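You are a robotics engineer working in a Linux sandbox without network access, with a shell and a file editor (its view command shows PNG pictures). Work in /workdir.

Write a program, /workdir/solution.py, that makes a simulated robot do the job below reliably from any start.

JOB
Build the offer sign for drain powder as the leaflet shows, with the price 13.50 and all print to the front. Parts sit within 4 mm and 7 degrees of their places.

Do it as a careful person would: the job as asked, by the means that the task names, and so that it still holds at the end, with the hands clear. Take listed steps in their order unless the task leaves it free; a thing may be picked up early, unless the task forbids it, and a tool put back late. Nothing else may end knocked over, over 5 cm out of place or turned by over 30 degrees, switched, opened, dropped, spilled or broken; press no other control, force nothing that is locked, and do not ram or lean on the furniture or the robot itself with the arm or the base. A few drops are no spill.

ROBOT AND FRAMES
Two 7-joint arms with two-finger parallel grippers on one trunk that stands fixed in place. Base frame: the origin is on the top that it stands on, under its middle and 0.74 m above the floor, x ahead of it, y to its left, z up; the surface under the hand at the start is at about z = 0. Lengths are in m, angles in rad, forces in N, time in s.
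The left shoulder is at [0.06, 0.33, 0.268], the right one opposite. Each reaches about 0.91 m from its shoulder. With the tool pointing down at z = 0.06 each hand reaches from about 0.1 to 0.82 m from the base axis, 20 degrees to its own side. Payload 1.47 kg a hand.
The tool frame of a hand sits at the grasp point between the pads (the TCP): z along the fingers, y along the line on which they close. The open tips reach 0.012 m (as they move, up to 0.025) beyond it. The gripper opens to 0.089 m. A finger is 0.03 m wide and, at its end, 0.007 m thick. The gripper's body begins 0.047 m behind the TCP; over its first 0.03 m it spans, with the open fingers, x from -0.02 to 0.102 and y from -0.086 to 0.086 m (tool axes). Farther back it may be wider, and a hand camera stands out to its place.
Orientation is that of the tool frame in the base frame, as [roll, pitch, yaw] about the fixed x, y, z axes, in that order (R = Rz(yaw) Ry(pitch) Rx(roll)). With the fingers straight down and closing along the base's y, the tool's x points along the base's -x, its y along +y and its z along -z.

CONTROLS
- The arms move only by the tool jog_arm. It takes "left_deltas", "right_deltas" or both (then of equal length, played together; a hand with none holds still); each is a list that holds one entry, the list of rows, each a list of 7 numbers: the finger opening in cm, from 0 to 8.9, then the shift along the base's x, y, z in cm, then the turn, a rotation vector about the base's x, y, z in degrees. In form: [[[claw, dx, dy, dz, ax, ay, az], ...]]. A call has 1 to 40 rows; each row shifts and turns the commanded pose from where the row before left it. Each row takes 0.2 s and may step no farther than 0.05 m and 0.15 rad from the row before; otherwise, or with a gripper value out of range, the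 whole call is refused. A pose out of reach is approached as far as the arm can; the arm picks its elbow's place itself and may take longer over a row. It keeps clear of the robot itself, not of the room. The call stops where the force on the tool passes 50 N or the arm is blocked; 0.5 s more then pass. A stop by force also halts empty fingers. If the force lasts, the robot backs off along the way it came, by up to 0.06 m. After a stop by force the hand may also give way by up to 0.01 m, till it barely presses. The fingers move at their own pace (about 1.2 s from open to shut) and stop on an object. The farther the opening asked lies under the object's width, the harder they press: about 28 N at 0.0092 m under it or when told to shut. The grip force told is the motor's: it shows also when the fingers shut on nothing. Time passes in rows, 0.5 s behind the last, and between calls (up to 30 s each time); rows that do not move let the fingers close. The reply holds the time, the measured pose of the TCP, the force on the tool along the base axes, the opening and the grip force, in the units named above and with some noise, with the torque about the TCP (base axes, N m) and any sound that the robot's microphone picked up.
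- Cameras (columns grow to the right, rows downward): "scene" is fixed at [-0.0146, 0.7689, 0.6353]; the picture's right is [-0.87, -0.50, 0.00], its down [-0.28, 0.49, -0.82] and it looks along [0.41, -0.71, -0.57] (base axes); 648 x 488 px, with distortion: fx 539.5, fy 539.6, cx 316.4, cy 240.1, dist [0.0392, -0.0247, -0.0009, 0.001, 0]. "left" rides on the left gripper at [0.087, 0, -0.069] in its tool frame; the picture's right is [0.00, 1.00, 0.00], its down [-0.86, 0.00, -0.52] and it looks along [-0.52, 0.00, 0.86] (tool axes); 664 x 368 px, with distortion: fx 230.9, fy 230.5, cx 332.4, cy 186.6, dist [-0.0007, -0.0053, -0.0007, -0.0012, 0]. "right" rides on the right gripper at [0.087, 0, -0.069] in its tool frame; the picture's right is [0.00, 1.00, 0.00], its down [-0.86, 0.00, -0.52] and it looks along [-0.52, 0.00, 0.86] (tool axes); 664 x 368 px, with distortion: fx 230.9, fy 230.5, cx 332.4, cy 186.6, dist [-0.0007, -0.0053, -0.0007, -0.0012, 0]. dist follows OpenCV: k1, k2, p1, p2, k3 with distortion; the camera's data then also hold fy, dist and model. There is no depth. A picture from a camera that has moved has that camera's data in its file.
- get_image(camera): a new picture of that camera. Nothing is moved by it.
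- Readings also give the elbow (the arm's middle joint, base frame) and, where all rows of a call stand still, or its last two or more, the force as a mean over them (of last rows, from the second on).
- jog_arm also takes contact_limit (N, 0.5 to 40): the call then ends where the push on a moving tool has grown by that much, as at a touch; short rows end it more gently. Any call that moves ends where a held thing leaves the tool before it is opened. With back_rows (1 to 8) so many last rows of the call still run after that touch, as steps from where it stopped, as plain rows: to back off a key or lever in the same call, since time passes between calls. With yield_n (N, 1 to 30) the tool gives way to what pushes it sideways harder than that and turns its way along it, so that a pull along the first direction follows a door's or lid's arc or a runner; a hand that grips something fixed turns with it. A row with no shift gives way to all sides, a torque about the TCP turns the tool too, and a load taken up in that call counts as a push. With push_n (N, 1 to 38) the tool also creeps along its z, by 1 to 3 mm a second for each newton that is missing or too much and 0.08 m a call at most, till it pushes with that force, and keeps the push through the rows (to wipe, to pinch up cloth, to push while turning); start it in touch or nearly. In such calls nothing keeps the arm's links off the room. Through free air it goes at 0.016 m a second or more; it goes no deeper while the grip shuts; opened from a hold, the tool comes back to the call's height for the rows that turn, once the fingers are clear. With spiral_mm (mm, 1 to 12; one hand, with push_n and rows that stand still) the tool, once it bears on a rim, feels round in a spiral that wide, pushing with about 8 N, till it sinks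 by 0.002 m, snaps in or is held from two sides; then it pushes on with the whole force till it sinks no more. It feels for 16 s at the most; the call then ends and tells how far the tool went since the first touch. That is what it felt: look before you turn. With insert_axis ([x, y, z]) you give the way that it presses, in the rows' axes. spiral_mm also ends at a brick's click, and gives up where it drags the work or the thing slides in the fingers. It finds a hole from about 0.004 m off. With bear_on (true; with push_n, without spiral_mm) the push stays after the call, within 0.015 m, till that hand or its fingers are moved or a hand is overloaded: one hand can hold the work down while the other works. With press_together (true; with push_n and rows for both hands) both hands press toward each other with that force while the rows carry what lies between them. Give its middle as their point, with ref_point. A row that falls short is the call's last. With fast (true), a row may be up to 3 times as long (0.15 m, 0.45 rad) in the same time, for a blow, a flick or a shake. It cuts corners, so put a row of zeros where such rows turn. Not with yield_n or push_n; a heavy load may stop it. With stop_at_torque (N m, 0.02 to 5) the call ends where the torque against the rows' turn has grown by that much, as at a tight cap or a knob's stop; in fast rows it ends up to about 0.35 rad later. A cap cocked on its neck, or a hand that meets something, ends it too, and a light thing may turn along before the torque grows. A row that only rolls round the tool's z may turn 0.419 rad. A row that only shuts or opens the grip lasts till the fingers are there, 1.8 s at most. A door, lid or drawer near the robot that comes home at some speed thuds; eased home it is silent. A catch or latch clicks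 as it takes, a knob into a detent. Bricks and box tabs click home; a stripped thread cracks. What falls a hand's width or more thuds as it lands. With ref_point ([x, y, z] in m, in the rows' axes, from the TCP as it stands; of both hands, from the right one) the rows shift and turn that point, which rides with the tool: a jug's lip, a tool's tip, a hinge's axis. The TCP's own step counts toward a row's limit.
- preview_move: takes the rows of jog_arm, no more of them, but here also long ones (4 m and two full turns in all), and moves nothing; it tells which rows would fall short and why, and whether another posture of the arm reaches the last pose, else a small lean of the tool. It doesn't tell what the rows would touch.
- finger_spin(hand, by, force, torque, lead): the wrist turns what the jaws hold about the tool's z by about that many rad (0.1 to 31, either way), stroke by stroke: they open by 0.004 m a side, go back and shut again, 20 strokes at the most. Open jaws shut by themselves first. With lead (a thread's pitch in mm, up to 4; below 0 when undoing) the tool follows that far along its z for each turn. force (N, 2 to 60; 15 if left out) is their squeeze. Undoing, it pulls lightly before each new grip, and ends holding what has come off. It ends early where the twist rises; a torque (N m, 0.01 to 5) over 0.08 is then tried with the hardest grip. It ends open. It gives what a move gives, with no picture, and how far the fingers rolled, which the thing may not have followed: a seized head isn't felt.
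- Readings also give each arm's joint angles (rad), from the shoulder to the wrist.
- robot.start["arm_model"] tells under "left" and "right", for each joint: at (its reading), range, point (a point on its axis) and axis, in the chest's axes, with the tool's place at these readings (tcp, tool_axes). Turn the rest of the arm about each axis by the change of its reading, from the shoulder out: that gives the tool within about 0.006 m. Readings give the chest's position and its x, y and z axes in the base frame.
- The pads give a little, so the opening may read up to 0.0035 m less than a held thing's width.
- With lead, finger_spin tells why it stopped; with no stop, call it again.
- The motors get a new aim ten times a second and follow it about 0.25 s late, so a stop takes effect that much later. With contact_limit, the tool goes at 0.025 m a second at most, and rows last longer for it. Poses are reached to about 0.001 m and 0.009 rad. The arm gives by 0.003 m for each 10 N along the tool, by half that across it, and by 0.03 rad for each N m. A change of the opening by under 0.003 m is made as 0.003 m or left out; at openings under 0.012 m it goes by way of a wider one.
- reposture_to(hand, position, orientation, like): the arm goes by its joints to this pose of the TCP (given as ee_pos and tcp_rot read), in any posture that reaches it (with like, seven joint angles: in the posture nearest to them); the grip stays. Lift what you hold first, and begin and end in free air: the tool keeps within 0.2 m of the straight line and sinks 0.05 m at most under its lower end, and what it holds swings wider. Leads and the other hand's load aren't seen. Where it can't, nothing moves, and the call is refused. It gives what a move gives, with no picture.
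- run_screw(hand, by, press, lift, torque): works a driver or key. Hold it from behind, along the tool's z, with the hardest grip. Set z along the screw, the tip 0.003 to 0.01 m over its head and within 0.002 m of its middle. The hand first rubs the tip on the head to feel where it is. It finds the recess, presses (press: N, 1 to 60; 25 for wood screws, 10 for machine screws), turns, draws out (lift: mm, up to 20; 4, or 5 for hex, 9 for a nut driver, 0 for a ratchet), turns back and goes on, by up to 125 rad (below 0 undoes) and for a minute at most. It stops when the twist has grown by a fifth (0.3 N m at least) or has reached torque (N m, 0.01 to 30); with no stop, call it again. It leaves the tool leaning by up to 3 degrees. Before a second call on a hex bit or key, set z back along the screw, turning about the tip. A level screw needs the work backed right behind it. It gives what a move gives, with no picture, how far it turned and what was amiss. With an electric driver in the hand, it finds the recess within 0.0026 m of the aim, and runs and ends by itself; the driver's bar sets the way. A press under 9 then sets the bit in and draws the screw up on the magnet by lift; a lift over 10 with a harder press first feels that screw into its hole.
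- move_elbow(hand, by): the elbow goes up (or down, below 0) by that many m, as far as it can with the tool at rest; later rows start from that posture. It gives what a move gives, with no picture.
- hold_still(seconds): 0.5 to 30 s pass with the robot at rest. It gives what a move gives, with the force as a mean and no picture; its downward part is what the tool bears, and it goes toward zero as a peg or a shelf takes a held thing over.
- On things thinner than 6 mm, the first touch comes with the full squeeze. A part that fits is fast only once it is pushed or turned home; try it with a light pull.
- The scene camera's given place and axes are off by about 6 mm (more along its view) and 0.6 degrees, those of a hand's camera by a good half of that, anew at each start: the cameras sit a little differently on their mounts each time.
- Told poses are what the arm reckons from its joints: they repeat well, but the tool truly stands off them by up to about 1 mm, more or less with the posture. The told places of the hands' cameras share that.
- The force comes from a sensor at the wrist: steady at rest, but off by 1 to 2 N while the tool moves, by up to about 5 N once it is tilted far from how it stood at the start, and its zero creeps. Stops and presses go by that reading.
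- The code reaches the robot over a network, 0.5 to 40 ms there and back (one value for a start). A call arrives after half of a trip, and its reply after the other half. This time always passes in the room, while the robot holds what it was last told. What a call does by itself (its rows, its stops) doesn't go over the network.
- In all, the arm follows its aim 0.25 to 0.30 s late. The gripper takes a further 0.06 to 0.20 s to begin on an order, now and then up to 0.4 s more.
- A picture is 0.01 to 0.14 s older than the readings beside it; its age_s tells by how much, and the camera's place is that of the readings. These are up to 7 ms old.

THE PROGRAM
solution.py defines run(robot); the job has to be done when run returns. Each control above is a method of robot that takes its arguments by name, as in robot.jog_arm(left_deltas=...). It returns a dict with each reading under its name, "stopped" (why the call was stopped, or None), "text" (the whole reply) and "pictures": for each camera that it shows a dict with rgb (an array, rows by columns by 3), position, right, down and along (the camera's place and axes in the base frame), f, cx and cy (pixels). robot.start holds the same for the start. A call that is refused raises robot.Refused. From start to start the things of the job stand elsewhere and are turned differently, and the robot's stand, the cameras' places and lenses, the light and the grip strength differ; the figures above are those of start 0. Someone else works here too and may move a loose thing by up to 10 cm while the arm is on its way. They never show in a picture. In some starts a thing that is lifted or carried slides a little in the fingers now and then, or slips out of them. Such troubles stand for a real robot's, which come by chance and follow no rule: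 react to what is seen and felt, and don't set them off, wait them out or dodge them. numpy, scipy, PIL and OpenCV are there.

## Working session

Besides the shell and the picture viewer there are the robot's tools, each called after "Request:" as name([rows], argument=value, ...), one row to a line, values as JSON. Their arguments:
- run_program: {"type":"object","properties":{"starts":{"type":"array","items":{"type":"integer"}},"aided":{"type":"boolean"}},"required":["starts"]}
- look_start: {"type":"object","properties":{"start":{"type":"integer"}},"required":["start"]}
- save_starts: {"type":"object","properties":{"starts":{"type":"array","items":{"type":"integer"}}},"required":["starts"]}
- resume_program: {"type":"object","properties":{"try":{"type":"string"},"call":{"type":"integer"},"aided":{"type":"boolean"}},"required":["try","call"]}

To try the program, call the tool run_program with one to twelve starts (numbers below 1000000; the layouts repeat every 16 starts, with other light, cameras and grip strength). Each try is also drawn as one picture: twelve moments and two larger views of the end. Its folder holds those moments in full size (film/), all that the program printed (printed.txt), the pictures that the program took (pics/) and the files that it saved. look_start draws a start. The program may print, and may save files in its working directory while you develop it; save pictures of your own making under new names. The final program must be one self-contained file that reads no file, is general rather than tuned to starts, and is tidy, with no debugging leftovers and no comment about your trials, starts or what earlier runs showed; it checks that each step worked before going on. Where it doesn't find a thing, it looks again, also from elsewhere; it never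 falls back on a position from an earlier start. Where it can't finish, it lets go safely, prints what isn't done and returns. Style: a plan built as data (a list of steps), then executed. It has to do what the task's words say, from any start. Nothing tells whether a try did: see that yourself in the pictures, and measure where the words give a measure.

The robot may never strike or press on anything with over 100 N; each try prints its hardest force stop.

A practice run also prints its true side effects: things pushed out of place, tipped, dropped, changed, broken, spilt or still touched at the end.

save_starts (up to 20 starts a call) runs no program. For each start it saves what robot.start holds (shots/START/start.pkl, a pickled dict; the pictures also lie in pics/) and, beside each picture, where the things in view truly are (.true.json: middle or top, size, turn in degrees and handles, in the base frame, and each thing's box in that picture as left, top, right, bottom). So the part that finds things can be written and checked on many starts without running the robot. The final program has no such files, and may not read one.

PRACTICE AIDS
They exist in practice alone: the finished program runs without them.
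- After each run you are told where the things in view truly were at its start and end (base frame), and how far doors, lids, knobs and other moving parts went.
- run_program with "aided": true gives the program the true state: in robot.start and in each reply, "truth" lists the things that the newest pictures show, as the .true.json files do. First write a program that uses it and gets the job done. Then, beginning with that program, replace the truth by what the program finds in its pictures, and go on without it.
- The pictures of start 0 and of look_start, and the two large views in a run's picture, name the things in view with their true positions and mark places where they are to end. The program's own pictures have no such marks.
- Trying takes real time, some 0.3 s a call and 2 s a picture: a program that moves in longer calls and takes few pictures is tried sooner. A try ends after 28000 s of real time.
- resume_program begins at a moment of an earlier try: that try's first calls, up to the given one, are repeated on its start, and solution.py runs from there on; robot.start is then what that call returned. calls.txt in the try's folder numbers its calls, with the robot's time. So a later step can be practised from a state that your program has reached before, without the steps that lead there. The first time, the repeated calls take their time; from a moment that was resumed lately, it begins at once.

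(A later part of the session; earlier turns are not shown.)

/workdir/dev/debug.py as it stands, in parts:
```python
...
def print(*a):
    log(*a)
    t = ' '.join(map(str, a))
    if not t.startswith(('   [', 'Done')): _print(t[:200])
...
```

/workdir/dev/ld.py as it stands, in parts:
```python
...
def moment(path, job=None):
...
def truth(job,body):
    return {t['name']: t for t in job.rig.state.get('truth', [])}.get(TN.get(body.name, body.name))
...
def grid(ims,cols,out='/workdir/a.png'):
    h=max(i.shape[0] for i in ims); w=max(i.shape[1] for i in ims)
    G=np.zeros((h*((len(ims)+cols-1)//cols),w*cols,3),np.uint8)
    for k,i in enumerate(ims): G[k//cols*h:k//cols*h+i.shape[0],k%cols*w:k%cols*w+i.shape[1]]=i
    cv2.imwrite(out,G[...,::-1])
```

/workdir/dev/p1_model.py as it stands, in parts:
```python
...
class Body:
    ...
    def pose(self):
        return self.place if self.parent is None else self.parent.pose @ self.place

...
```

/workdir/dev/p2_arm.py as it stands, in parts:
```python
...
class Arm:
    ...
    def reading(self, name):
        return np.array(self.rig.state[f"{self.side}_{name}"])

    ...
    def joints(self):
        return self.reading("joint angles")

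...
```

```bash
cd /workdir && cat dev/p3_vision.py; cat dev/debug.py dev/build.sh dev/sum.sh
```

```text
# ---------------------------------------------------------------- pictures

def ramp(values, low, high):
    return np.clip((values - low) / (high - low), 0, 1)


def lookup(image, pixels):
    """An image's values between its pixels, for any array of (column, row)."""
    flat = pixels.reshape(-1, 2).astype(np.float32)
    count = len(flat)
    flat = np.vstack([flat, np.zeros((-count % 1000 or 1000, 2), np.float32)]).reshape(-1, 1000, 2)
    values = cv2.remap(image, flat, None, cv2.INTER_LINEAR, borderMode=cv2.BORDER_REPLICATE)
    return values.reshape(-1, *image.shape[2:])[:count].reshape(pixels.shape[:-1] + image.shape[2:])


class Shot:
    """A picture of a hand's camera, in colours relative to the table's, and the robot at that time."""

    def __init__(self, picture, arm):
        self.lens, self.arm = picture, arm
        axes = np.transpose([picture[name] for name in ("right", "down", "along")])
        self.told = frame(picture["position"], Rotation.from_matrix(axes).as_rotvec())
        self.drift = np.eye(4)
        self.tools = {each: each.pose for each in arm.rig.arms.values()}
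        self.robot = [block for each in self.tools for block in each.blocks()
                      if distances(self.told[None, :3, 3], [block])[0] > 0.01] + TRUNK
        self.image = cv2.GaussianBlur(picture["rgb"].astype(np.float32), (0, 0), 0.6)
        self.image /= self._table_colour()

    def _table_colour(self):
        spots = np.mgrid[0:0.55:0.01, -0.6:0.6:0.01, 0:1].reshape(3, -1).T
        pixels, seen = self.sight(spots)
        weights = np.linalg.norm(spots[seen] - self.camera[:3, 3], axis=1) ** -2.0
        colours = lookup(self.image, pixels[seen]) + 1
        plain = colours.max(axis=1) < 1.5 * colours.min(axis=1)
        order = np.flatnonzero(plain)[colours[plain].sum(axis=1).argsort()]
        share = np.cumsum(weights[order]) / weights[order].sum()
        return np.median(colours[order[(share > 0.5) & (share < 0.8)]], axis=0)

    @property
    def camera(self):
        return self.told @ self.arm.mount @ self.drift

    def pose_of(self, thing):
        """Where a body or a hand was when the picture was taken."""
        if isinstance(thing, Arm):
            return self.tools[thing]
        return thing.place if thing.parent is None else self.pose_of(thing.parent) @ thing.place

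    def project(self, points):
        """Pixels and depths of points."""
        local = apply(inverse(self.camera), points)
        depth = local[..., 2]
        x, y = (np.clip(local[..., k] / np.maximum(depth, 1e-3), -2.5, 2.5) for k in (0, 1))
        k1, k2, p1, p2, k3 = self.lens.get("dist", np.zeros(5))
        r2 = x * x + y * y
        radial = 1 + r2 * (k1 + r2 * (k2 + r2 * k3))
        bent_x = x * radial + 2 * p1 * x * y + p2 * (r2 + 2 * x * x)
        bent_y = y * radial + p1 * (r2 + 2 * y * y) + 2 * p2 * x * y
        pixels = np.stack([self.lens["f"] * bent_x + self.lens["cx"],
                           self.lens.get("fy", self.lens["f"]) * bent_y + self.lens["cy"]], axis=-1)
        return pixels, np.where(r2 < 4.5, depth, -1.0)

    def sight(self, points, bodies=()):
        """Pixels of points, and which of them the picture shows past the robot and these bodies."""
        pixels, depth = self.project(points)
        rows, columns = self.image.shape[:2]
        seen = (depth > 0.02) & (pixels > 4).all(axis=1) & (pixels < (columns - 5, rows - 24)).all(axis=1)
        blocks = self.robot + [block for body in bodies for block in body.blocks(self.pose_of(body))]
        seen[seen] = ~hidden(self.camera[:3, 3], points[seen], blocks)
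        return pixels, seen


class Trace(NamedTuple):
    """Points on a body's edges, and where a picture shows those edges."""
    shot: Shot
    body: Body
    points: np.ndarray
    normals: np.ndarray
    found: np.ndarray
    lengths: np.ndarray
    strengths: np.ndarray
    axes: np.ndarray

    def errors(self):
        pixels = self.shot.project(apply(self.shot.pose_of(self.body), self.points))[0]
        return ((pixels - self.found) * self.normals).sum(axis=1)

    def matched(self):
        """For each point, the length of edge that the picture bears out, in pixels."""
        return self.lengths * (np.abs(self.errors()) < 1) * ramp(self.strengths, 0, 0.3)


def trace(shot, body, bodies, reach):
    """Searches across a body's edges, so many pixels far, for steps in the picture."""
    pose = shot.pose_of(body)
    start, end, *faces = body.edges.transpose(1, 0, 2)
    view = apply(inverse(pose), shot.camera[:3, 3]) - (start + end) / 2
    distance = np.linalg.norm(view, axis=1)
    least, most = np.sort([(view * face).sum(axis=1) / distance for face in faces], axis=0)
    clear = ((most > 0.03) & (least < 0.03)) | ((least > 0.25) & (reach < 2))
    length = np.linalg.norm(end - start, axis=1)
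    pixel = distance / shot.lens["f"]
    counts = np.where(clear & (length > 4 * pixel), np.maximum((length / pixel - 4) // 3, 1), 0).astype(int)
    edge = np.repeat(np.arange(len(counts)), counts)
    rank = np.arange(len(edge)) - np.repeat(np.cumsum(counts) - counts, counts) - (counts[edge] - 1) / 2
    stride = (3 * pixel / length)[edge, None] * (end - start)[edge]
    points = (start + end)[edge] / 2 + rank[:, None] * stride

    pixels, seen = shot.sight(apply(pose, points), bodies)
    points, pixels = points[seen], pixels[seen]
    along = shot.project(apply(pose, points + stride[seen]))[0] - pixels
    lengths = np.linalg.norm(along, axis=1) + 1e-9
    along /= lengths[:, None]
    normals = along[:, ::-1] * (1, -1)
    offsets = np.arange(-reach - 0.75, reach + 0.8, 0.25)
    probes = (pixels[:, None, None] + offsets[:, None, None] * normals[:, None, None]
              + np.array([-1, 0, 1])[:, None] * along[:, None, None])
    profiles = lookup(shot.image, probes).mean(axis=2)
    steps, offsets = np.linalg.norm(profiles[:, 4:] - profiles[:, :-4], axis=2), offsets[3:-3]
    before, here, after = steps[:, :-2], steps[:, 1:-1], steps[:, 2:]
    peaks = np.where((here > before) & (here >= after), here * np.exp(-(offsets / reach) ** 2), 0)
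    best = np.arange(len(points)), peaks.argmax(axis=1)
    bend = np.minimum(before[best] - 2 * here[best] + after[best], -1e-6)
    shifts = offsets[best[1]] + np.clip(0.125 * (before[best] - after[best]) / bend, -0.25, 0.25)
    strengths = np.where(peaks[best] > 0, ramp(here[best], 0.025, 0.13), 0)
    return Trace(shot, body, points, normals, pixels + shifts[:, None] * normals, lengths, strengths,
                 np.abs(stride[seen]).argmax(axis=1))


class Unknown:
    """A pose that a fit may change: owner.name, by about these amounts along and about its own axes."""

    def __init__(self, owner, name, millimetres, degrees, anchor=None):
        self.owner, self.name = owner, name
        self.spread = np.r_[np.ones(3) * millimetres / 1000, np.ones(3) * np.radians(degrees)] + 1e-6
        self.anchor = self.value if anchor is None else anchor

    @property
    def value(self):
        return getattr(self.owner, self.name)

    def axes(self, shot, body):
        """Its frame in the room and the way it shifts the body in the shot; None if it doesn't."""
        if isinstance(self.owner, Body):
            return (shot.pose_of(self.owner), 1) if body.rides_on(self.owner) else None
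        return (shot.camera, -1) if self.owner in (shot, shot.arm) else None


def fit(shots, traced, unknowns, bodies, reaches):
    """Changes the unknowns till the traced bodies' edges lie on the steps in the pictures."""
    stiffness = np.concatenate([unknown.spread for unknown in unknowns]) ** -2.0
    for reach in reaches:
        traces = [trace(shot, body, bodies, reach) for shot in shots for body in traced]
        for _ in range(3):
            strays = np.concatenate([twist(inverse(each.anchor) @ each.value) for each in unknowns])
            matrix, pull = np.diag(stiffness), -stiffness * strays
            for each in traces:
                shot, errors = each.shot, each.errors()
                weights = (each.strengths ** 2 * np.minimum(each.lengths / 3, 1) / 0.6
                           / (1 + (errors / max(0.35, reach / 4)) ** 2))
                points = apply(shot.pose_of(each.body), each.points)
                local = apply(inverse(shot.camera), points)
                inward = -(each.normals * local[:, :2]).sum(axis=1) / local[:, 2]
                gradient = (np.c_[each.normals, inward] * shot.lens["f"] / local[:, 2:]) @ shot.camera[:3, :3].T
                slopes = np.zeros((len(points), len(stiffness)))
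                for k, unknown in enumerate(unknowns):
                    if found := unknown.axes(shot, each.body):
                        pose, sign = found
                        moments = np.cross(points - pose[:3, 3], gradient)
                        slopes[:, 6 * k:6 * k + 6] = sign * np.c_[gradient @ pose[:3, :3], moments @ pose[:3, :3]]
                matrix += slopes.T @ (weights[:, None] * slopes)
                pull -= slopes.T @ (weights * errors)
            for unknown, step in zip(unknowns, np.linalg.solve(matrix, pull).reshape(-1, 6)):
                setattr(unknown.owner, unknown.name, unknown.value @ frame(step[:3], step[3:]))


def outline_match(shots, body, bodies):
    """The share of a body's outline that the pictures bear out, and its length in view, in pixels."""
    traces = [trace(shot, body, bodies, 2) for shot in shots]
    in_view = sum(each.lengths.sum() for each in traces)
    return sum(each.matched().sum() for each in traces) / max(in_view, 1), in_view


def least_match(shot, traced, bodies):
    """The share of the outlines that a picture bears out: of the edges along or across, whichever is less."""
    traces = [trace(shot, body, bodies, 2) for body in traced]
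    matched, lengths, axes = map(np.concatenate, zip(*[(each.matched(), each.lengths, each.axes) for each in traces]))
    return min(matched[axes == axis].sum() / (lengths[axes == axis].sum() + 3) for axis in (0, 1))


def surface_colours(shot, body, bodies):
    """Colours at spots on a body's faces, the area of each in pixels, and its box's colour."""
    spots, areas, names = [], [], []
    grid = np.mgrid[-0.75:0.76:0.25, -0.75:0.76:0.25].reshape(2, -1).T
    for box in body.boxes:
        pose, half = box.block(shot.pose_of(body))
        view = apply(inverse(pose), shot.camera[:3, 3])
        for axis in range(3):
            face = np.insert(grid, axis, np.sign(view[axis]), axis=1) * half
            height = max(abs(view[axis]) - half[axis], 0)
            area = 4 * np.delete(half, axis).prod() / len(grid) * shot.lens["f"] ** 2
            spots.append(apply(pose, face))
            areas.append(area * height / np.linalg.norm(view - face, axis=1) ** 3)
            names += [box.colour] * len(grid)
    pixels, seen = shot.sight(np.vstack(spots), bodies)
    return lookup(shot.image, pixels[seen]), np.concatenate(areas)[seen], np.array(names)[seen]


def likeness(colours, name):
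    """From 0 to 1, how well colours go by a name."""
    light = colours.mean(axis=-1)
    red, green, blue = np.moveaxis(np.log(colours + 0.02), -1, 0)
    warm, sunny = red - green, green - blue
    plain = ramp(np.abs(warm), 0.5, 0.25) * ramp(np.abs(sunny), 0.5, 0.25)
    if name == "red":
        return ramp(warm, 0.3, 0.6) * ramp(sunny - warm, 0, -0.3)
    if name == "yellow":
        return ramp(np.maximum(warm, sunny), 0.25, 0.5)
    if name == "printed":
        return ramp(np.abs(warm + 0.03), 0.06, 0.14)
    if name == "dark":
        return plain * ramp(light, 0.7, 0.55)
    if name == "table":
        return plain * ramp(light, 0.55, 0.72) * ramp(light, 1.27, 1.15)
    return plain * ramp(light, 0.45, 0.62)


def colour_match(shots, body, bodies):
    """How well the pictures show a body's colours where it is thought to be; a half if it is unseen."""
    colours, areas, names = map(np.concatenate, zip(*[surface_colours(shot, body, bodies) for shot in shots]))
    matches = []
    for name in {box.colour for box in body.boxes}:
        weights = np.minimum(areas[names == name], 10)
        matches.append((weights @ likeness(colours[names == name], name) + 2.5) / (weights.sum() + 5))
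    return min(matches)


CELL = 0.004
FIELD = np.moveaxis(np.mgrid[-0.1:0.7:CELL, -0.76:0.76:CELL], 0, -1)


def plan_view(shots, height, colour, bodies):
    """Maps of a level plane: how well each cell is seen, and that times a colour, bare table and sharp steps."""
    spots = np.insert(FIELD.reshape(-1, 2), 2, height, axis=1)
    maps = np.zeros((4, len(spots)), np.float32)
    for shot in shots:
        pixels, seen = shot.sight(spots, bodies)
        view = shot.camera[:3, 3] - spots[seen]
        weights = (view[:, 2] / np.linalg.norm(view, axis=1)) ** 3
        colours = lookup(shot.image, pixels)
        green = np.log(colours[:, 1] + 0.05).reshape(FIELD.shape[:2])
        steps = ramp(np.hypot(*np.gradient(green)).ravel()[seen], 0.07, 0.25)
        maps[:, seen] += weights * [np.ones(len(view)), likeness(colours[seen], colour),
                                    likeness(colours[seen], "table"), steps]
    taken = [TRUNK[1]] + [body.blocks()[0] for body in bodies if body.parent is None]
    maps[:, distances(spots * (1, 1, 0) + (0, 0, 0.01), taken) < 0.012] = 0
    return maps.reshape(-1, *FIELD.shape[:2])


def candidates(shots, body, bodies, count):
    """The poses, up to a half turn, where the table shows the most of a patch like the body's foot."""
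    foot = body.boxes[0]
    weight, coloured, bare, steps = plan_view(shots, foot.top, foot.colour, bodies)
    yaws = np.radians(np.arange(0, 180, 5))
    span = int(np.hypot(foot.width, foot.depth) / 2 / CELL) + 6
    dx, dy = np.mgrid[-span:span + 1, -span:span + 1] * CELL
    scores = np.ones((len(yaws), *weight.shape), np.float32)
    for score, yaw in zip(scores, yaws):
        outside = np.maximum(np.abs(dx * np.cos(yaw) + dy * np.sin(yaw)) - foot.width / 2,
                             np.abs(dy * np.cos(yaw) - dx * np.sin(yaw)) - foot.depth / 2)
        for region, wanted, power in [(outside < 0, 0.3 * coloured + 0.7 * (weight - bare), 3),
                                      ((outside > 0) & (outside < 0.014), bare, 1),
                                      (np.abs(outside) < 0.7 * CELL, steps, 1)]:
            kernel = np.float32(region / region.sum())
            score *= (cv2.filter2D(wanted, -1, kernel) / (cv2.filter2D(weight, -1, kernel) + 0.04)) ** power
    poses, least = [], max(0.02, 0.3 * scores.max())
    for _ in range(count):
        turn, row, column = np.unravel_index(scores.argmax(), scores.shape)
        if scores[turn, row, column] > least:
            poses.append(frame((*FIELD[row, column], 0), (0, 0, yaws[turn])))
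        scores[:, np.linalg.norm(FIELD - FIELD[row, column], axis=2) < 0.02] = 0
    return poses


def seek_leaflet(shots, bodies):
    """The block of a sheet, facing the robot, that covers the most printed paper; None if there is too little."""
< truncated lines 289-296 >
...pe(-1, 3), bodies)
        weights = seen * (lookup(paper, pixels) - 0.3) / np.maximum(shot.project(grid)[1].ravel(), 0.2) ** 3
        printed += (grid - shot.camera[:3, 3]) * weights.reshape(*grid.shape[:3], 1) / len(shots)
    best, block = 0.4, None
    for yaw in np.radians(np.arange(-135, -44, 3)):
        sheet, scores = frame(turn=(0, 0, yaw)) @ SHEET_LEAN, 0
        for layer, up in zip(printed @ sheet[:3, 1], grid[:, 0, 0, 2] / sheet[2, 2]):
            line = apply(sheet, np.linspace((-SHEET.width / 2, 0, up), (SHEET.width / 2, 0, up), 100))
            kernel = np.histogram2d(*line[:, :2].T, 45, [(-22.5 * cell, 22.5 * cell)] * 2)[0] / 100 / len(grid)
            scores = scores + cv2.filter2D(layer, -1, kernel, borderType=cv2.BORDER_CONSTANT)
        if scores.max() > best:
            foot = grid[0].reshape(-1, 3)[scores.argmax()] * (1, 1, 0)
            best, block = scores.max(), SHEET.block(frame(foot) @ sheet)
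    return block


def bridge_contrast(shots, head, bodies):
    """How much lighter the middle of the head's front row is than that of its slotted back row."""
    spots = np.array([(x, y, head.boxes[0].top) for y in (TILE_ROW, CARD_ROW) for x in (-0.003, 0, 0.003)])
    contrast = 0.0
    for shot in shots:
        pixels, seen = shot.sight(apply(shot.pose_of(head), spots), bodies)
        if seen.all():
            front, back = lookup(shot.image, pixels)[:, 0].reshape(2, 3).mean(axis=1)
            contrast += np.log((front + 0.02) / (back + 0.02))
    return contrast


GLYPHS = """
    ..####.. ...##... .#####.. .#####.. .######. ######## ..####..
    .##..##. ..###... .#...##. .#...##. .##..... ......## .##..##.
    .##..##. ...##... .....##. .....##. .##..... .....##. .##..##.
    ##....## ...##... .....##. .....##. .#####.. .....##. .##..##.
    ##....## ...##... ....##.. ..####.. .....##. ....##.. ..####..
    ##....## ...##... ....##.. .....##. ......## ....##.. .##..##.
    ##....## ...##... ...##... ......## ......## ...##... ##....##
    .##..##. ...##... ..##.... ......## ......## ...##... ##....##
    .##..##. ...##... .##..... .#...##. .#...##. ..##.... .##..##.
    ..####.. ..####.. .######. .#####.. .#####.. ..##.... ..####..
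"""
FIGURES = "0123578"


def standardised(patch):
    """A patch of print without its shading from top to bottom, scaled to unit length."""
    rows = np.arange(len(patch))
    patch = patch - np.polyval(np.polyfit(rows, patch.mean(axis=1), 1), rows)[:, None]
    return np.float32(patch / (np.linalg.norm(patch) + 1e-9))


def figure_scores(shot, tile, bodies):
    """How like each of the figures a tile's front is; None if the picture doesn't show it well."""
    pose = shot.pose_of(tile)
    z, x = np.mgrid[0.0635:0.018:-0.001, -0.0135:0.014:0.001]
    pixels, seen = shot.sight(apply(pose, np.c_[x.ravel(), np.full(x.size, -0.0026), z.ravel()]), bodies)
    pixels = pixels.reshape(*x.shape, 2)
    if seen.mean() < 0.9 or cv2.contourArea(np.float32(pixels[[0, 0, -1, -1], [0, -1, -1, 0]])) < 120:
        return None
    ink = -np.log(lookup(shot.image, pixels)[..., 1] + 0.05)
    cells = np.array([[[mark == "#" for mark in row] for row in line.split()] for line in GLYPHS.split("\n")[1:-1]])
    scores = []
    for glyph in np.float32(cells.transpose(1, 0, 2)):
        shape = standardised(cv2.GaussianBlur(cv2.resize(glyph, (22, 40)), (0, 0), 1.5))
        scores.append(max((standardised(ink[row:row + 40, column:column + 22]) * shape).sum()
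                          for row in range(7) for column in range(7)))
    return np.array(scores)


# ---------------------------------------------------------------- the table

WIDE, NARROW = (12, 8, 5, 3, 2), (3, 2, 1.5, 1.5)
FOUND = 0.45


def on_table(body, millimetres=10, degrees=6):
    return Unknown(body, "place", (millimetres, millimetres, 0), (0, 0, degrees))


def near_table(body):
    """Leaves room for the error of the arm that carries the camera."""
    return Unknown(body, "place", (3, 3, 0.7), (0.12, 0.12, 2), levelled(body.place))


def drifts(shots):
    """How far each camera may be from its told place: less once its mount is measured."""
    unknowns = []
    for shot in shots:
        shot.drift = np.eye(4)
        unknowns.append(Unknown(shot, "drift", *((0.4, 0.04) if shot.arm.calibrated else (4, 0.4))))
    return unknowns


class Scene:
    """What is known of the things on the table."""

    def __init__(self):
        self.kit = make_kit()
        self.wobbly = []
        self.leaflet = None

    @property
    def bodies(self):
        return [body for body in self.kit.values() if body.located]

    def load_of(self, body):
        """The body and all that rides on it."""
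        return [each for each in self.kit.values() if each.rides_on(body)]

    def rating(self, shots, body):
        """From 0 to 1, how well the pictures bear out a body with its load."""
        bodies = self.bodies
        outline, in_view = outline_match(shots, body, bodies)
        parts = [colour_match(shots, part, bodies) * (0.5 + 0.5 * outline_match(shots, part, bodies)[0])
                 for part in self.load_of(body) if part is not body]
        return (outline * ramp(in_view, 20, 60) * colour_match(shots, body, bodies)
                * (0.4 + 0.6 * np.mean(parts or [1])))

    def search(self, shots, body):
        """Seeks a body that stands on the table. Returns whether it was found."""
        foot = body.boxes[0]
        turns = 4 if foot.width == foot.depth else 2
        best, best_pose = FOUND, body.place
        body.put(None)
        for pose in candidates(shots, body, self.bodies, 6):
            for turn in range(turns):
                body.put(pose @ frame(turn=(0, 0, 2 * np.pi * turn / turns)))
                fit(shots, [body], [on_table(body), *drifts(shots)], self.bodies, WIDE + NARROW[2:])
                rating = self.rating(shots, body)
                if body.name == "head":
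                    rating *= 1 if bridge_contrast(shots, body, self.bodies) >= 0 else 0.5
                if rating > best:
                    best, best_pose = rating, body.pose
            if best > 0.65:
                break
        body.put(best_pose)
        drifts(shots)
        return best > FOUND

    def calibrate(self, shots, reaches=WIDE + NARROW):
        """Measures how the cameras sit on their hands, from several views of the located things."""
        standing = [body for body in self.bodies if body.parent is None]
        arms = list(dict.fromkeys(shot.arm for shot in shots))
        for arm in arms:
            arm.calibrated = True
        mounts = [Unknown(arm, "mount", (3, 3, 6), 0.4, np.eye(4)) for arm in arms]
        fit(shots, standing, [*mounts, *drifts(shots), *map(on_table, standing)], self.bodies, reaches)

    def follow(self, shot, root):
        """Fits a thing that stands on the table to a new picture. Returns whether it is about where it was."""
        bodies, load = self.bodies, self.load_of(root)
        loose = [body for body in self.wobbly if body in load]
        before = [(body, body.place) for body in (root, *loose)]
        fit([shot], [root, *loose], [near_table(root)], bodies, (5, 3, 2))
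        unknowns = [near_table(root)] + [Unknown(body, "place", 0.4, (0.6, 0.6, 1.5)) for body in loose]
        fit([shot], [root, *loose], unknowns, bodies, NARROW)
        if least_match(shot, [root, *loose], bodies) > 0.45:
            return True
        for body, place in before:
            body.place = place
        return False

    def follow_held(self, shot, part):
        """Fits a part that shows its top to the camera of the hand that holds it. Returns whether it sits well."""
        arm, pads, before = part.parent, Body("pads", []), part.pose
        pads.put(frame(apply(arm.pose, (0, 0, 0.01)) - before[:3, 3]) @ before, arm)
        part.put(before, pads)
        fit([shot], [part], [Unknown(pads, "place", (0.3, 0.3, 4), (0.2, 3, 0.2))], [], (16, *WIDE))
        part.put(part.pose, arm)
        change = twist(inverse(before) @ part.pose)
        return outline_match([shot], part, [])[0] > 0.7 and abs(change[2]) < 0.01 and abs(change[4]) < 0.1

    def shows(self, shot, part):
        """Whether a picture shows a part in the slot where it is thought to be."""
        bodies, place = self.bodies, part.place
        fit([shot], [part], [Unknown(part, "place", (0.4, 0.4, 0.6), (1, 0.4, 0.5))], bodies, NARROW[1:3])
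        outline, in_view = outline_match([shot], part, bodies)
        colour = 0.5 if part.boxes[0].colour in ("white", "metal") else colour_match([shot], part, bodies)
        part.place = place
        return in_view > 30 and outline + colour > 1.05

    def rename(self, body, name):
        self.kit[name] = self.kit.pop(body.name)
        body.name = name

    def read_figures(self, shot):
        """Names the tiles after their print. Returns whether that was clear."""
        tiles = self.load_of(self.kit["figure holder"])[1:]
        scores = [figure_scores(shot, tile, self.bodies) for tile in tiles]
        if any(each is None for each in scores):
            return False
        rows, columns = linear_sum_assignment(scores, maximize=True)
        if np.array(scores)[rows, columns].min() < 0.45:
            return False
        for row, column in zip(rows, columns):
            self.rename(tiles[row], f"figure {FIGURES[column]}")
        return True

    def read_cards(self, shot):
        """Names the brown card for drain powder and the blue one for floor cleaner. Returns whether that was clear."""
        cards = [body for body in self.bodies if body.boxes[0].colour == "printed"]
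        warmth = []
        for card in cards:
            colours, areas, _ = surface_colours(shot, card, self.bodies)
            warmth.append(areas @ np.log((colours[:, 0] + 0.02) / (colours[:, 2] + 0.02)) / (areas.sum() + 20))
        if np.ptp(warmth) < 0.25:
            return False
        for k, name in zip(np.argsort(warmth), ("floor cleaner card", "drain powder card")):
            self.rename(cards[k], name)
        return True


# ======== DEBUG
import pickle, time
np.set_printoptions(precision=1, suppress=True, linewidth=200)
TN = {'base': 'sign base', 'head': 'sign head', 'post': 'sign post', **{f'figure {d}': f'figure {w} tile' for d, w in zip('0123578', 'zero one two three five seven eight'.split())}}
import builtins
_print = builtins.print
def log(*a):
    with open('log.txt', 'a') as f: _print(*a, file=f)
def print(*a):
    log(*a)
    t = ' '.join(map(str, a))
    if not t.startswith(('   [', 'Done')): _print(t[:200])
_call = Rig.call
def call(self, control, **a):
    self.n = getattr(self, 'n', 0) + 1
    r = _call(self, control, **a)
    if r.get('stopped'):
        side = a.get('hand') or ('left' if 'left_deltas' in a else 'right')
        print(f'   [{self.n}] {control} STOP {r["stopped"][:75]}', np.array(r.get(f'{side}_wrist_force', [0])), np.array(r[f'{side}_ee_pos']) * 1000, 'w', r[f'{side}_gripper_width'], 't', r['t'])
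    for line in r.get('text', '').split('\n'):
        if 'sound' in line.lower(): print(f'   [{self.n}]', line)
    return r
Rig.call = call
def versus(job, body):
    t = {t['name']: t for t in job.rig.state.get('truth', [])}.get(TN.get(body.name, body.name))
    if not t or not body.located: return ''
    c = apply(body.pose, (0, 0, t['size'][2] / 2))
    return f"{body.name} err {(c - t['centre']) * 1000} yaw {(np.degrees(heading(body.pose)) - t['yaw'] + 90) % 180 - 90:.1f} tilt {t['tilt']}"
_init = Job.__init__
def init(self, robot):
    global JOB
    JOB = self; _init(self, robot); self.rig.n = 0
Job.__init__ = init
_look = Job.look
def look(self, arm):
    s = _look(self, arm)
    ref = lambda p: None if p is None else p.name if isinstance(p, Body) else p.side
    pickle.dump({'pic': s.lens, 'state': {k: v for k, v in self.rig.state.items() if k != 'pictures'}, 'side': arm.side, 'leaflet': self.scene.leaflet,
                 'kit': [(b.name, [tuple(x) for x in b.boxes], [tuple(x) for x in b.slots], ref(b.parent), b.place) for b in self.kit.values()], 'wobbly': [b.name for b in self.scene.wobbly],
                 'mounts': {a.side: (a.mount, a.calibrated) for a in self.arms}}, open(f's{self.rig.n:03d}.pkl', 'wb'))
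    h = self.held_by(arm)
    if h: print(f'   [{self.rig.n}] held', versus(self, h), 'w', arm.width)
    return s
Job.look = look
def wrap(cls, name, say):
    f = getattr(cls, name)
    def g(self, *a, **k):
        r = f(self, *a, **k); t = say(self, r, *a)
        if t: print(f'   [{JOB.rig.n}] {name}', t)
        return r
    setattr(cls, name, g)
_follow = Scene.follow
def follow(self, shot, root):
    p = root.pose; ok = _follow(self, shot, root); tr = [root] + [w for w in self.wobbly if w.root is root]
    print(f'   [{JOB.rig.n}] follow', ok, root.name, 'by', (root.pose - p)[:3, 3] * 1000, f'{least_match(shot, tr, self.bodies):.2f}', *[f'{versus(JOB, b)} |' for b in tr])
    return ok
Scene.follow = follow
wrap(Scene, 'search', lambda s, r, shots, b: f'{r} {b.name} {s.rating(shots, b) if b.located else 0:.2f} {versus(JOB, b)}')
wrap(Scene, 'shows', lambda s, r, shot, b: f'{r} {b.name} {outline_match([shot], b, s.bodies)[0]:.2f} {versus(JOB, b)}')
wrap(Scene, 'follow_held', lambda s, r, shot, b: f'{r} {outline_match([shot], b, [])[0]:.2f} {versus(JOB, b)}')
wrap(Job, 'choose_hold', lambda s, r, part, *a: f'{part.name} {r[0].side} shift {r[1][0, 3] * 1000:.0f} pitch {np.degrees(np.arccos(-r[1][2, 2])):.0f} x {r[1][0, 0]:.0f}')
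wrap(Job, 'insert', lambda s, r, part, f: f"{((inverse(s.kit[f.host].pose) @ part.pose)[:3, 3] - f.seat) * 1000} t {s.rig.state['t']}")
wrap(Job, 'may_graze_leaflet', lambda s, r, *a: r and s.scene.leaflet is not None and 'GRAZE')
wrap(Job, 'survey', lambda s, r: 'leaflet ' + ('NONE' if s.scene.leaflet is None else f'{s.scene.leaflet[0][:2, 3] * 1000} {np.degrees(heading(s.scene.leaflet[0])):.0f}'))
wrap(Job, 'put_back', lambda s, r, *a: 'PUTBACK')
wrap(Job, 'seek', lambda s, r, arm, part, f: f'SEEK found {part.name} in {part.parent and part.parent.name}')
wrap(Arm, 'can_move', lambda s, r, g: not r and f'CANNOT {s.side} {g[:3, 3] * 1000}')
_swing = Arm.swing
def swing(self, goal, posture):
    try: _swing(self, goal, posture)
    except NoWay as t:
        print(f'   [{self.rig.n}] NOWAY', self.side, goal[:3, 3] * 1000, goal[:3, 2], str(t)[:150]); raise
Arm.swing = swing
#!/bin/bash
cd /workdir
cat dev/p1_model.py dev/p2_arm.py dev/p3_vision.py dev/p4_job.py > solution.py
if [ "$1" = dbg ]; then cat dev/debug.py >> solution.py; fi
python3 -c "import ast;ast.parse(open('solution.py').read())" && wc -l solution.py
#!/bin/bash
# summary of the logs of a run number
for d in $(ls -d /workdir/runs/$1_start* | sort -t t -k3 -V); do echo "== $(basename $d) $(grep -c '^Done' $d/log.txt) done; stops $(grep -c 'STOP' $d/log.txt) graze $(grep -c GRAZE $d/log.txt)"; grep -E "left the tool|NOWAY|CANNOT|False|NONE|While|Stopped|PUTBACK|SEEK|sound|not clear" $d/log.txt | cut -c1-${2:-200}; done
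```

```bash
cd /workdir; cat dev/ld.py; grep -n -A60 "fit the post" runs/024_start15/log.txt | cut -c1-230
```

```text
import sys, pickle, glob, os
os.environ['OMP_NUM_THREADS']='1'
import numpy as np, cv2
src=''.join(open(f'/workdir/dev/{p}').read() for p in sorted(os.listdir('/workdir/dev')) if p[0]=='p' and p[1].isdigit() and p.endswith('.py'))
exec(compile(src,'sol','exec'))
np.set_printoptions(precision=1, suppress=True, linewidth=200)
TN = {'base': 'sign base', 'head': 'sign head', 'post': 'sign post', **{f'figure {d}': f'figure {w} tile' for d, w in zip('0123578', 'zero one two three five seven eight'.split())}}
class FakeRobot:
    class Refused(Exception): pass
def moment(path, job=None):
    d=pickle.load(open(path,'rb'))
    if job is None:
        r=FakeRobot(); r.start=d['state']; job=Job(r)
    job.rig.state=dict(d['state'])
    old=list(job.kit.values()) if not hasattr(job,'_orig') else job._orig
    job._orig=old
    fresh=make_kit()
    job.kit.clear()
    for name,boxes,slots,par,place in d['kit']:
        twin=fresh.get(name) or make_kit()['tile 0' if name.startswith('figure ') else 'product card 0']
        twin.name=name; job.kit[name]=twin
    for name,boxes,slots,par,place in d['kit']:
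        b=job.kit[name]; b.place=place; b.parent=None if par is None else job.rig.arms.get(par) or job.kit[par]
    job.scene.wobbly=[job.kit[n] for n in d['wobbly']]
    for a in job.arms:
        a.mount,a.calibrated=d['mounts'][a.side]; a.aim=a.pose
    shot=Shot(d['pic'],job.rig.arms[d['side']])
    return job,shot
def truth(job,body):
    return {t['name']: t for t in job.rig.state.get('truth', [])}.get(TN.get(body.name, body.name))
def versus(job, body):
    t = truth(job,body)
    if not t or not body.located: return ''
    c = apply(body.pose, (0, 0, t['size'][2] / 2))
    return f"{body.name} err {(c - t['centre']) * 1000} yaw {(np.degrees(heading(body.pose)) - t['yaw'] + 90) % 180 - 90:.1f} tilt {t['tilt']}"
def draw(shot, bodies, allb, scale=2, crop=None, gain=1.6):
    im=cv2.resize(np.clip(shot.lens['rgb']*gain,0,255).astype(np.uint8),None,fx=scale,fy=scale,interpolation=cv2.INTER_CUBIC)
    for b in bodies:
        t=trace(shot,b,allb,1.5)
        px=shot.project(apply(shot.pose_of(b),t.points))[0]
        for p in px: cv2.circle(im,tuple(int(round(v)) for v in (p+.5)*scale-.5),1,(0,255,0),-1)
    if crop: x0,y0,x1,y1=crop; im=im[y0*scale:y1*scale,x0*scale:x1*scale]
    return im
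def grid(ims,cols,out='/workdir/a.png'):
    h=max(i.shape[0] for i in ims); w=max(i.shape[1] for i in ims)
    G=np.zeros((h*((len(ims)+cols-1)//cols),w*cols,3),np.uint8)
    for k,i in enumerate(ims): G[k//cols*h:k//cols*h+i.shape[0],k%cols*w:k%cols*w+i.shape[1]]=i
    cv2.imwrite(out,G[...,::-1])
32:Done: fit the post.
33-   [144] choose_hold head right shift 30 pitch 40 x -1
34-   [158] follow True head by [-0.7 -0.9 -0.1] 0.94 head err [-0.5 -0.4 -0.1] yaw -0.2 tilt 0 |
35-   [161] follow True head by [ 0.3  0.  -0.4] 0.93 head err [-0.2 -0.4 -0.5] yaw -0.3 tilt 0 |
36-   [167] held head err [-0.1 -0.6 -1. ] yaw 0.6 tilt 0 w 0.034
37-   [167] follow_held True 0.93 head err [-0.6 -0.7 -0.8] yaw 0.4 tilt 0
38-   [172] held head err [-0.7 -0.3  7.8] yaw -0.1 tilt 18 w 0.034
39-   [172] follow_held False 0.99 head err [-0.4 -3.1  0.7] yaw -0.3 tilt 18
40-While fitting the head: the right arm did not arrive: None.
41-   [178] held head err [ 0.4 -2.8  9.3] yaw -0.2 tilt 8 w 0.034
42-   [178] follow_held False 0.37 head err [ 2.2 -2.2  9.4] yaw -1.2 tilt 8
43-While fitting the head: the right arm did not arrive: None.
44-   [184] held head err [ 1.5 -2.  10.3] yaw -1.1 tilt 15 w 0.034
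45-   [184] follow_held False 0.57 head err [ 1.2 -2.9  8.2] yaw -1.4 tilt 15
46-While fitting the head: the right arm did not arrive: None.
47-   [190] held head err [ 1.6 -3.5 12. ] yaw -1.3 tilt 15 w 0.034
48-   [190] follow_held False 0.49 head err [ 2.8 -3.1 16.7] yaw -2.2 tilt 15
49-While fitting the head: the right arm did not arrive: None.
50-   [196] held head err [ 2.2 -1.8 17.1] yaw -2.2 tilt 19 w 0.034
51-   [196] follow_held False 0.35 head err [ 2.9 -1.4 19.8] yaw -3.1 tilt 19
52-   [201] jog_arm STOP stopped in row 5 (right hand): the force on the tool changed by as much as  [ 0.6  0.7 -0.5] [ 189.1 -334.6   98.2] w 0.034 t 320.3
53-   [203] put_back PUTBACK
54-   [210] search True head 0.95 head err [ 0.6 -1.3 -0. ] yaw -0.0 tilt 0
55-While fitting the head: the head had shifted in the fingers.
56-   [210] choose_hold head right shift 12 pitch 40 x -1
57-   [216] follow True head by [-1.2 -0.3 -0.1] 0.95 head err [-0.6 -1.6 -0.1] yaw 0.2 tilt 0 |
58-While fitting the head: the right hand fell short.
59-Stopped: it failed 6 times. Not done: fit the head, fit the figure 1, fit the figure 3, fit the figure 5, fit the figure 0, fit the offer card, check the sign.
```

```bash
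cd /workdir && sed -n 160,235p runs/024_start15/calls.txt | cut -c1-260; ls runs/024_start15 | head -50; ls runs/024_start15/film
```

```text
160 258.2 s preview_move
161 258.2 s get_image
162 259.2 s jog_arm
163 264.3 s jog_arm
164 264.3 s get_image
165 265.3 s jog_arm
166 267.7 s jog_arm
167 269.0 s jog_arm
168 271.2 s jog_arm
169 273.5 s jog_arm
170 273.5 s get_image
171 274.6 s jog_arm
172 276.3 s reposture_to
173 277.4 s reposture_to
174 278.1 s jog_arm
175 278.1 s get_image
176 279.3 s jog_arm
177 281.1 s reposture_to
178 283.6 s reposture_to
179 284.6 s reposture_to
180 285.4 s jog_arm
181 285.4 s get_image
182 287.4 s jog_arm
183 289.1 s reposture_to
184 291.6 s reposture_to
185 292.5 s reposture_to
186 293.3 s jog_arm
187 293.3 s get_image
188 295.3 s jog_arm
189 296.9 s reposture_to
190 298.8 s reposture_to
191 300.6 s reposture_to
192 301.3 s jog_arm
193 301.3 s get_image
194 303.3 s jog_arm
195 305.0 s reposture_to
196 307.5 s reposture_to
197 308.5 s reposture_to
198 309.2 s jog_arm
199 309.2 s get_image
200 311.2 s jog_arm
201 312.9 s reposture_to
202 313.8 s reposture_to
203 314.6 s jog_arm
204 320.3 s jog_arm
205 321.4 s jog_arm
206 322.6 s jog_arm
207 323.9 s jog_arm
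208 327.8 s reposture_to
209 328.5 s jog_arm
210 328.5 s get_image
211 332.3 s reposture_to
212 333.0 s jog_arm
213 333.0 s get_image
214 340.1 s jog_arm
215 343.0 s reposture_to
216 344.7 s reposture_to
217 345.7 s reposture_to
218 346.4 s jog_arm
219 346.4 s preview_move
220 346.5 s get_image
221 347.4 s jog_arm
222 351.5 s jog_arm
223 352.2 s jog_arm
224 354.8 s jog_arm
225 357.3 s reposture_to
226 359.8 s reposture_to
227 362.3 s reposture_to
228 363.8 s jog_arm
calls.txt
film
film.png
log.txt
pics
printed.txt
s012.pkl
s015.pkl
s019.pkl
s025.pkl
s031.pkl
s045.pkl
s048.pkl
s052.pkl
s058.pkl
s064.pkl
s069.pkl
s084.pkl
s087.pkl
s097.pkl
s100.pkl
s106.pkl
s122.pkl
s125.pkl
s135.pkl
s138.pkl
s144.pkl
s158.pkl
s161.pkl
s167.pkl
s172.pkl
s178.pkl
s184.pkl
s190.pkl
s196.pkl
s207.pkl
s210.pkl
s216.pkl
solution.py
00_0s.png
01_23s.png
02_44s.png
03_67s.png
04_83s.png
05_114s.png
06_138s.png
07_175s.png
08_205s.png
09_256s.png
10_303s.png
11_364s.png
```

```bash
cd /workdir && cat > dev/t1.py <<'E'
exec(open('/workdir/dev/ld.py').read())
ims=[]
for n in (161,167,172,178,184,190,196,216):
    job,shot=moment(f'runs/024_start15/s{n}.pkl')
    a=job.rig.arms['right']; t=truth(job,job.kit['head'])
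    print(n,a.pose[:3,3]*1000,np.degrees(a.reading('tcp_rot')),a.joints.round(2).tolist(),a.reading('wrist_force'),a.reading('wrist_torque').tolist(),a.reading('grasp_force'),t and {k:t[k] for k in t if k in('centre','yaw','tilt')})
    ims.append(shot.lens['rgb'][::-1,::-1])
grid([np.clip(i*1.3,0,255).astype(np.uint8) for i in ims],2)
E
python3 dev/t1.py
```

```text
161 [ 188.7 -335.1   74.2] [-179.9  -40.   113.6] [-0.56, -0.39, -0.07, 2.97, 0.33, 1.2, -2.83] [0.7 0.3 0.1] [-0.04, 0.05, 0.07] 0.0 {'centre': [0.177, -0.307, 0.02], 'yaw': -66.0, 'tilt': 0}
167 [ 189.2 -334.7  202.1] [-179.9  -40.   113.6] [-0.61, -0.74, -0.06, 2.78, 0.28, 1.72, -2.67] [ 0.1  0.6 -0.5] [-0.11, -0.04, 0.03] 27.7 {'centre': [0.177, -0.306, 0.189], 'yaw': -67.0, 'tilt': 0}
172 [ 423.9 -131.   202.8] [-179.9  -39.8   90.1] [0.22, -0.23, -0.01, 2.48, 0.88, 0.95, -1.93] [ 0.2  0.8 -0.6] [-0.12, 0.01, 0.03] 27.4 {'centre': [0.424, -0.1, 0.181], 'yaw': -90.0, 'tilt': 18}
178 [ 423.7 -133.7  201. ] [179.8 -57.2  90.4] [0.04, -0.14, 0.0, 2.51, 1.18, 1.15, -2.27] [ 0.6  0.9 -0.8] [-0.09, 0.03, 0.08] 27.9 {'centre': [0.423, -0.098, 0.18], 'yaw': -90.0, 'tilt': 8}
184 [ 422.7 -133.3  203.9] [179.9 -52.1  91.5] [0.09, -0.17, -0.0, 2.49, 1.09, 1.1, -2.18] [ 0.3  0.6 -0.8] [-0.09, 0.01, 0.04] 28.3 {'centre': [0.422, -0.099, 0.179], 'yaw': -89.0, 'tilt': 15}
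190 [ 423.1 -133.4  202.7] [179.3 -57.5  92.1] [0.05, -0.13, -0.0, 2.49, 1.16, 1.17, -2.28] [ 0.3  0.5 -0.9] [-0.05, -0.01, 0.04] 27.7 {'centre': [0.422, -0.097, 0.177], 'yaw': -89.0, 'tilt': 15}
196 [ 422.  -133.6  199.9] [179.5 -54.5  92.9] [0.04, -0.14, 0.02, 2.49, 1.12, 1.14, -2.24] [ 0.5  0.5 -1. ] [-0.03, 0.02, 0.07] 27.9 {'centre': [0.421, -0.099, 0.172], 'yaw': -88.0, 'tilt': 19}
216 [ 188.2 -331.1  183.4] [-179.9  -40.1  112.8] [-0.6, -0.73, -0.07, 2.83, 0.29, 1.66, -2.67] [ 0.6  0.7 -0.3] [-0.06, 0.04, 0.08] 0.1 {'centre': [0.184, -0.319, 0.02], 'yaw': -67.0, 'tilt': 0}
```

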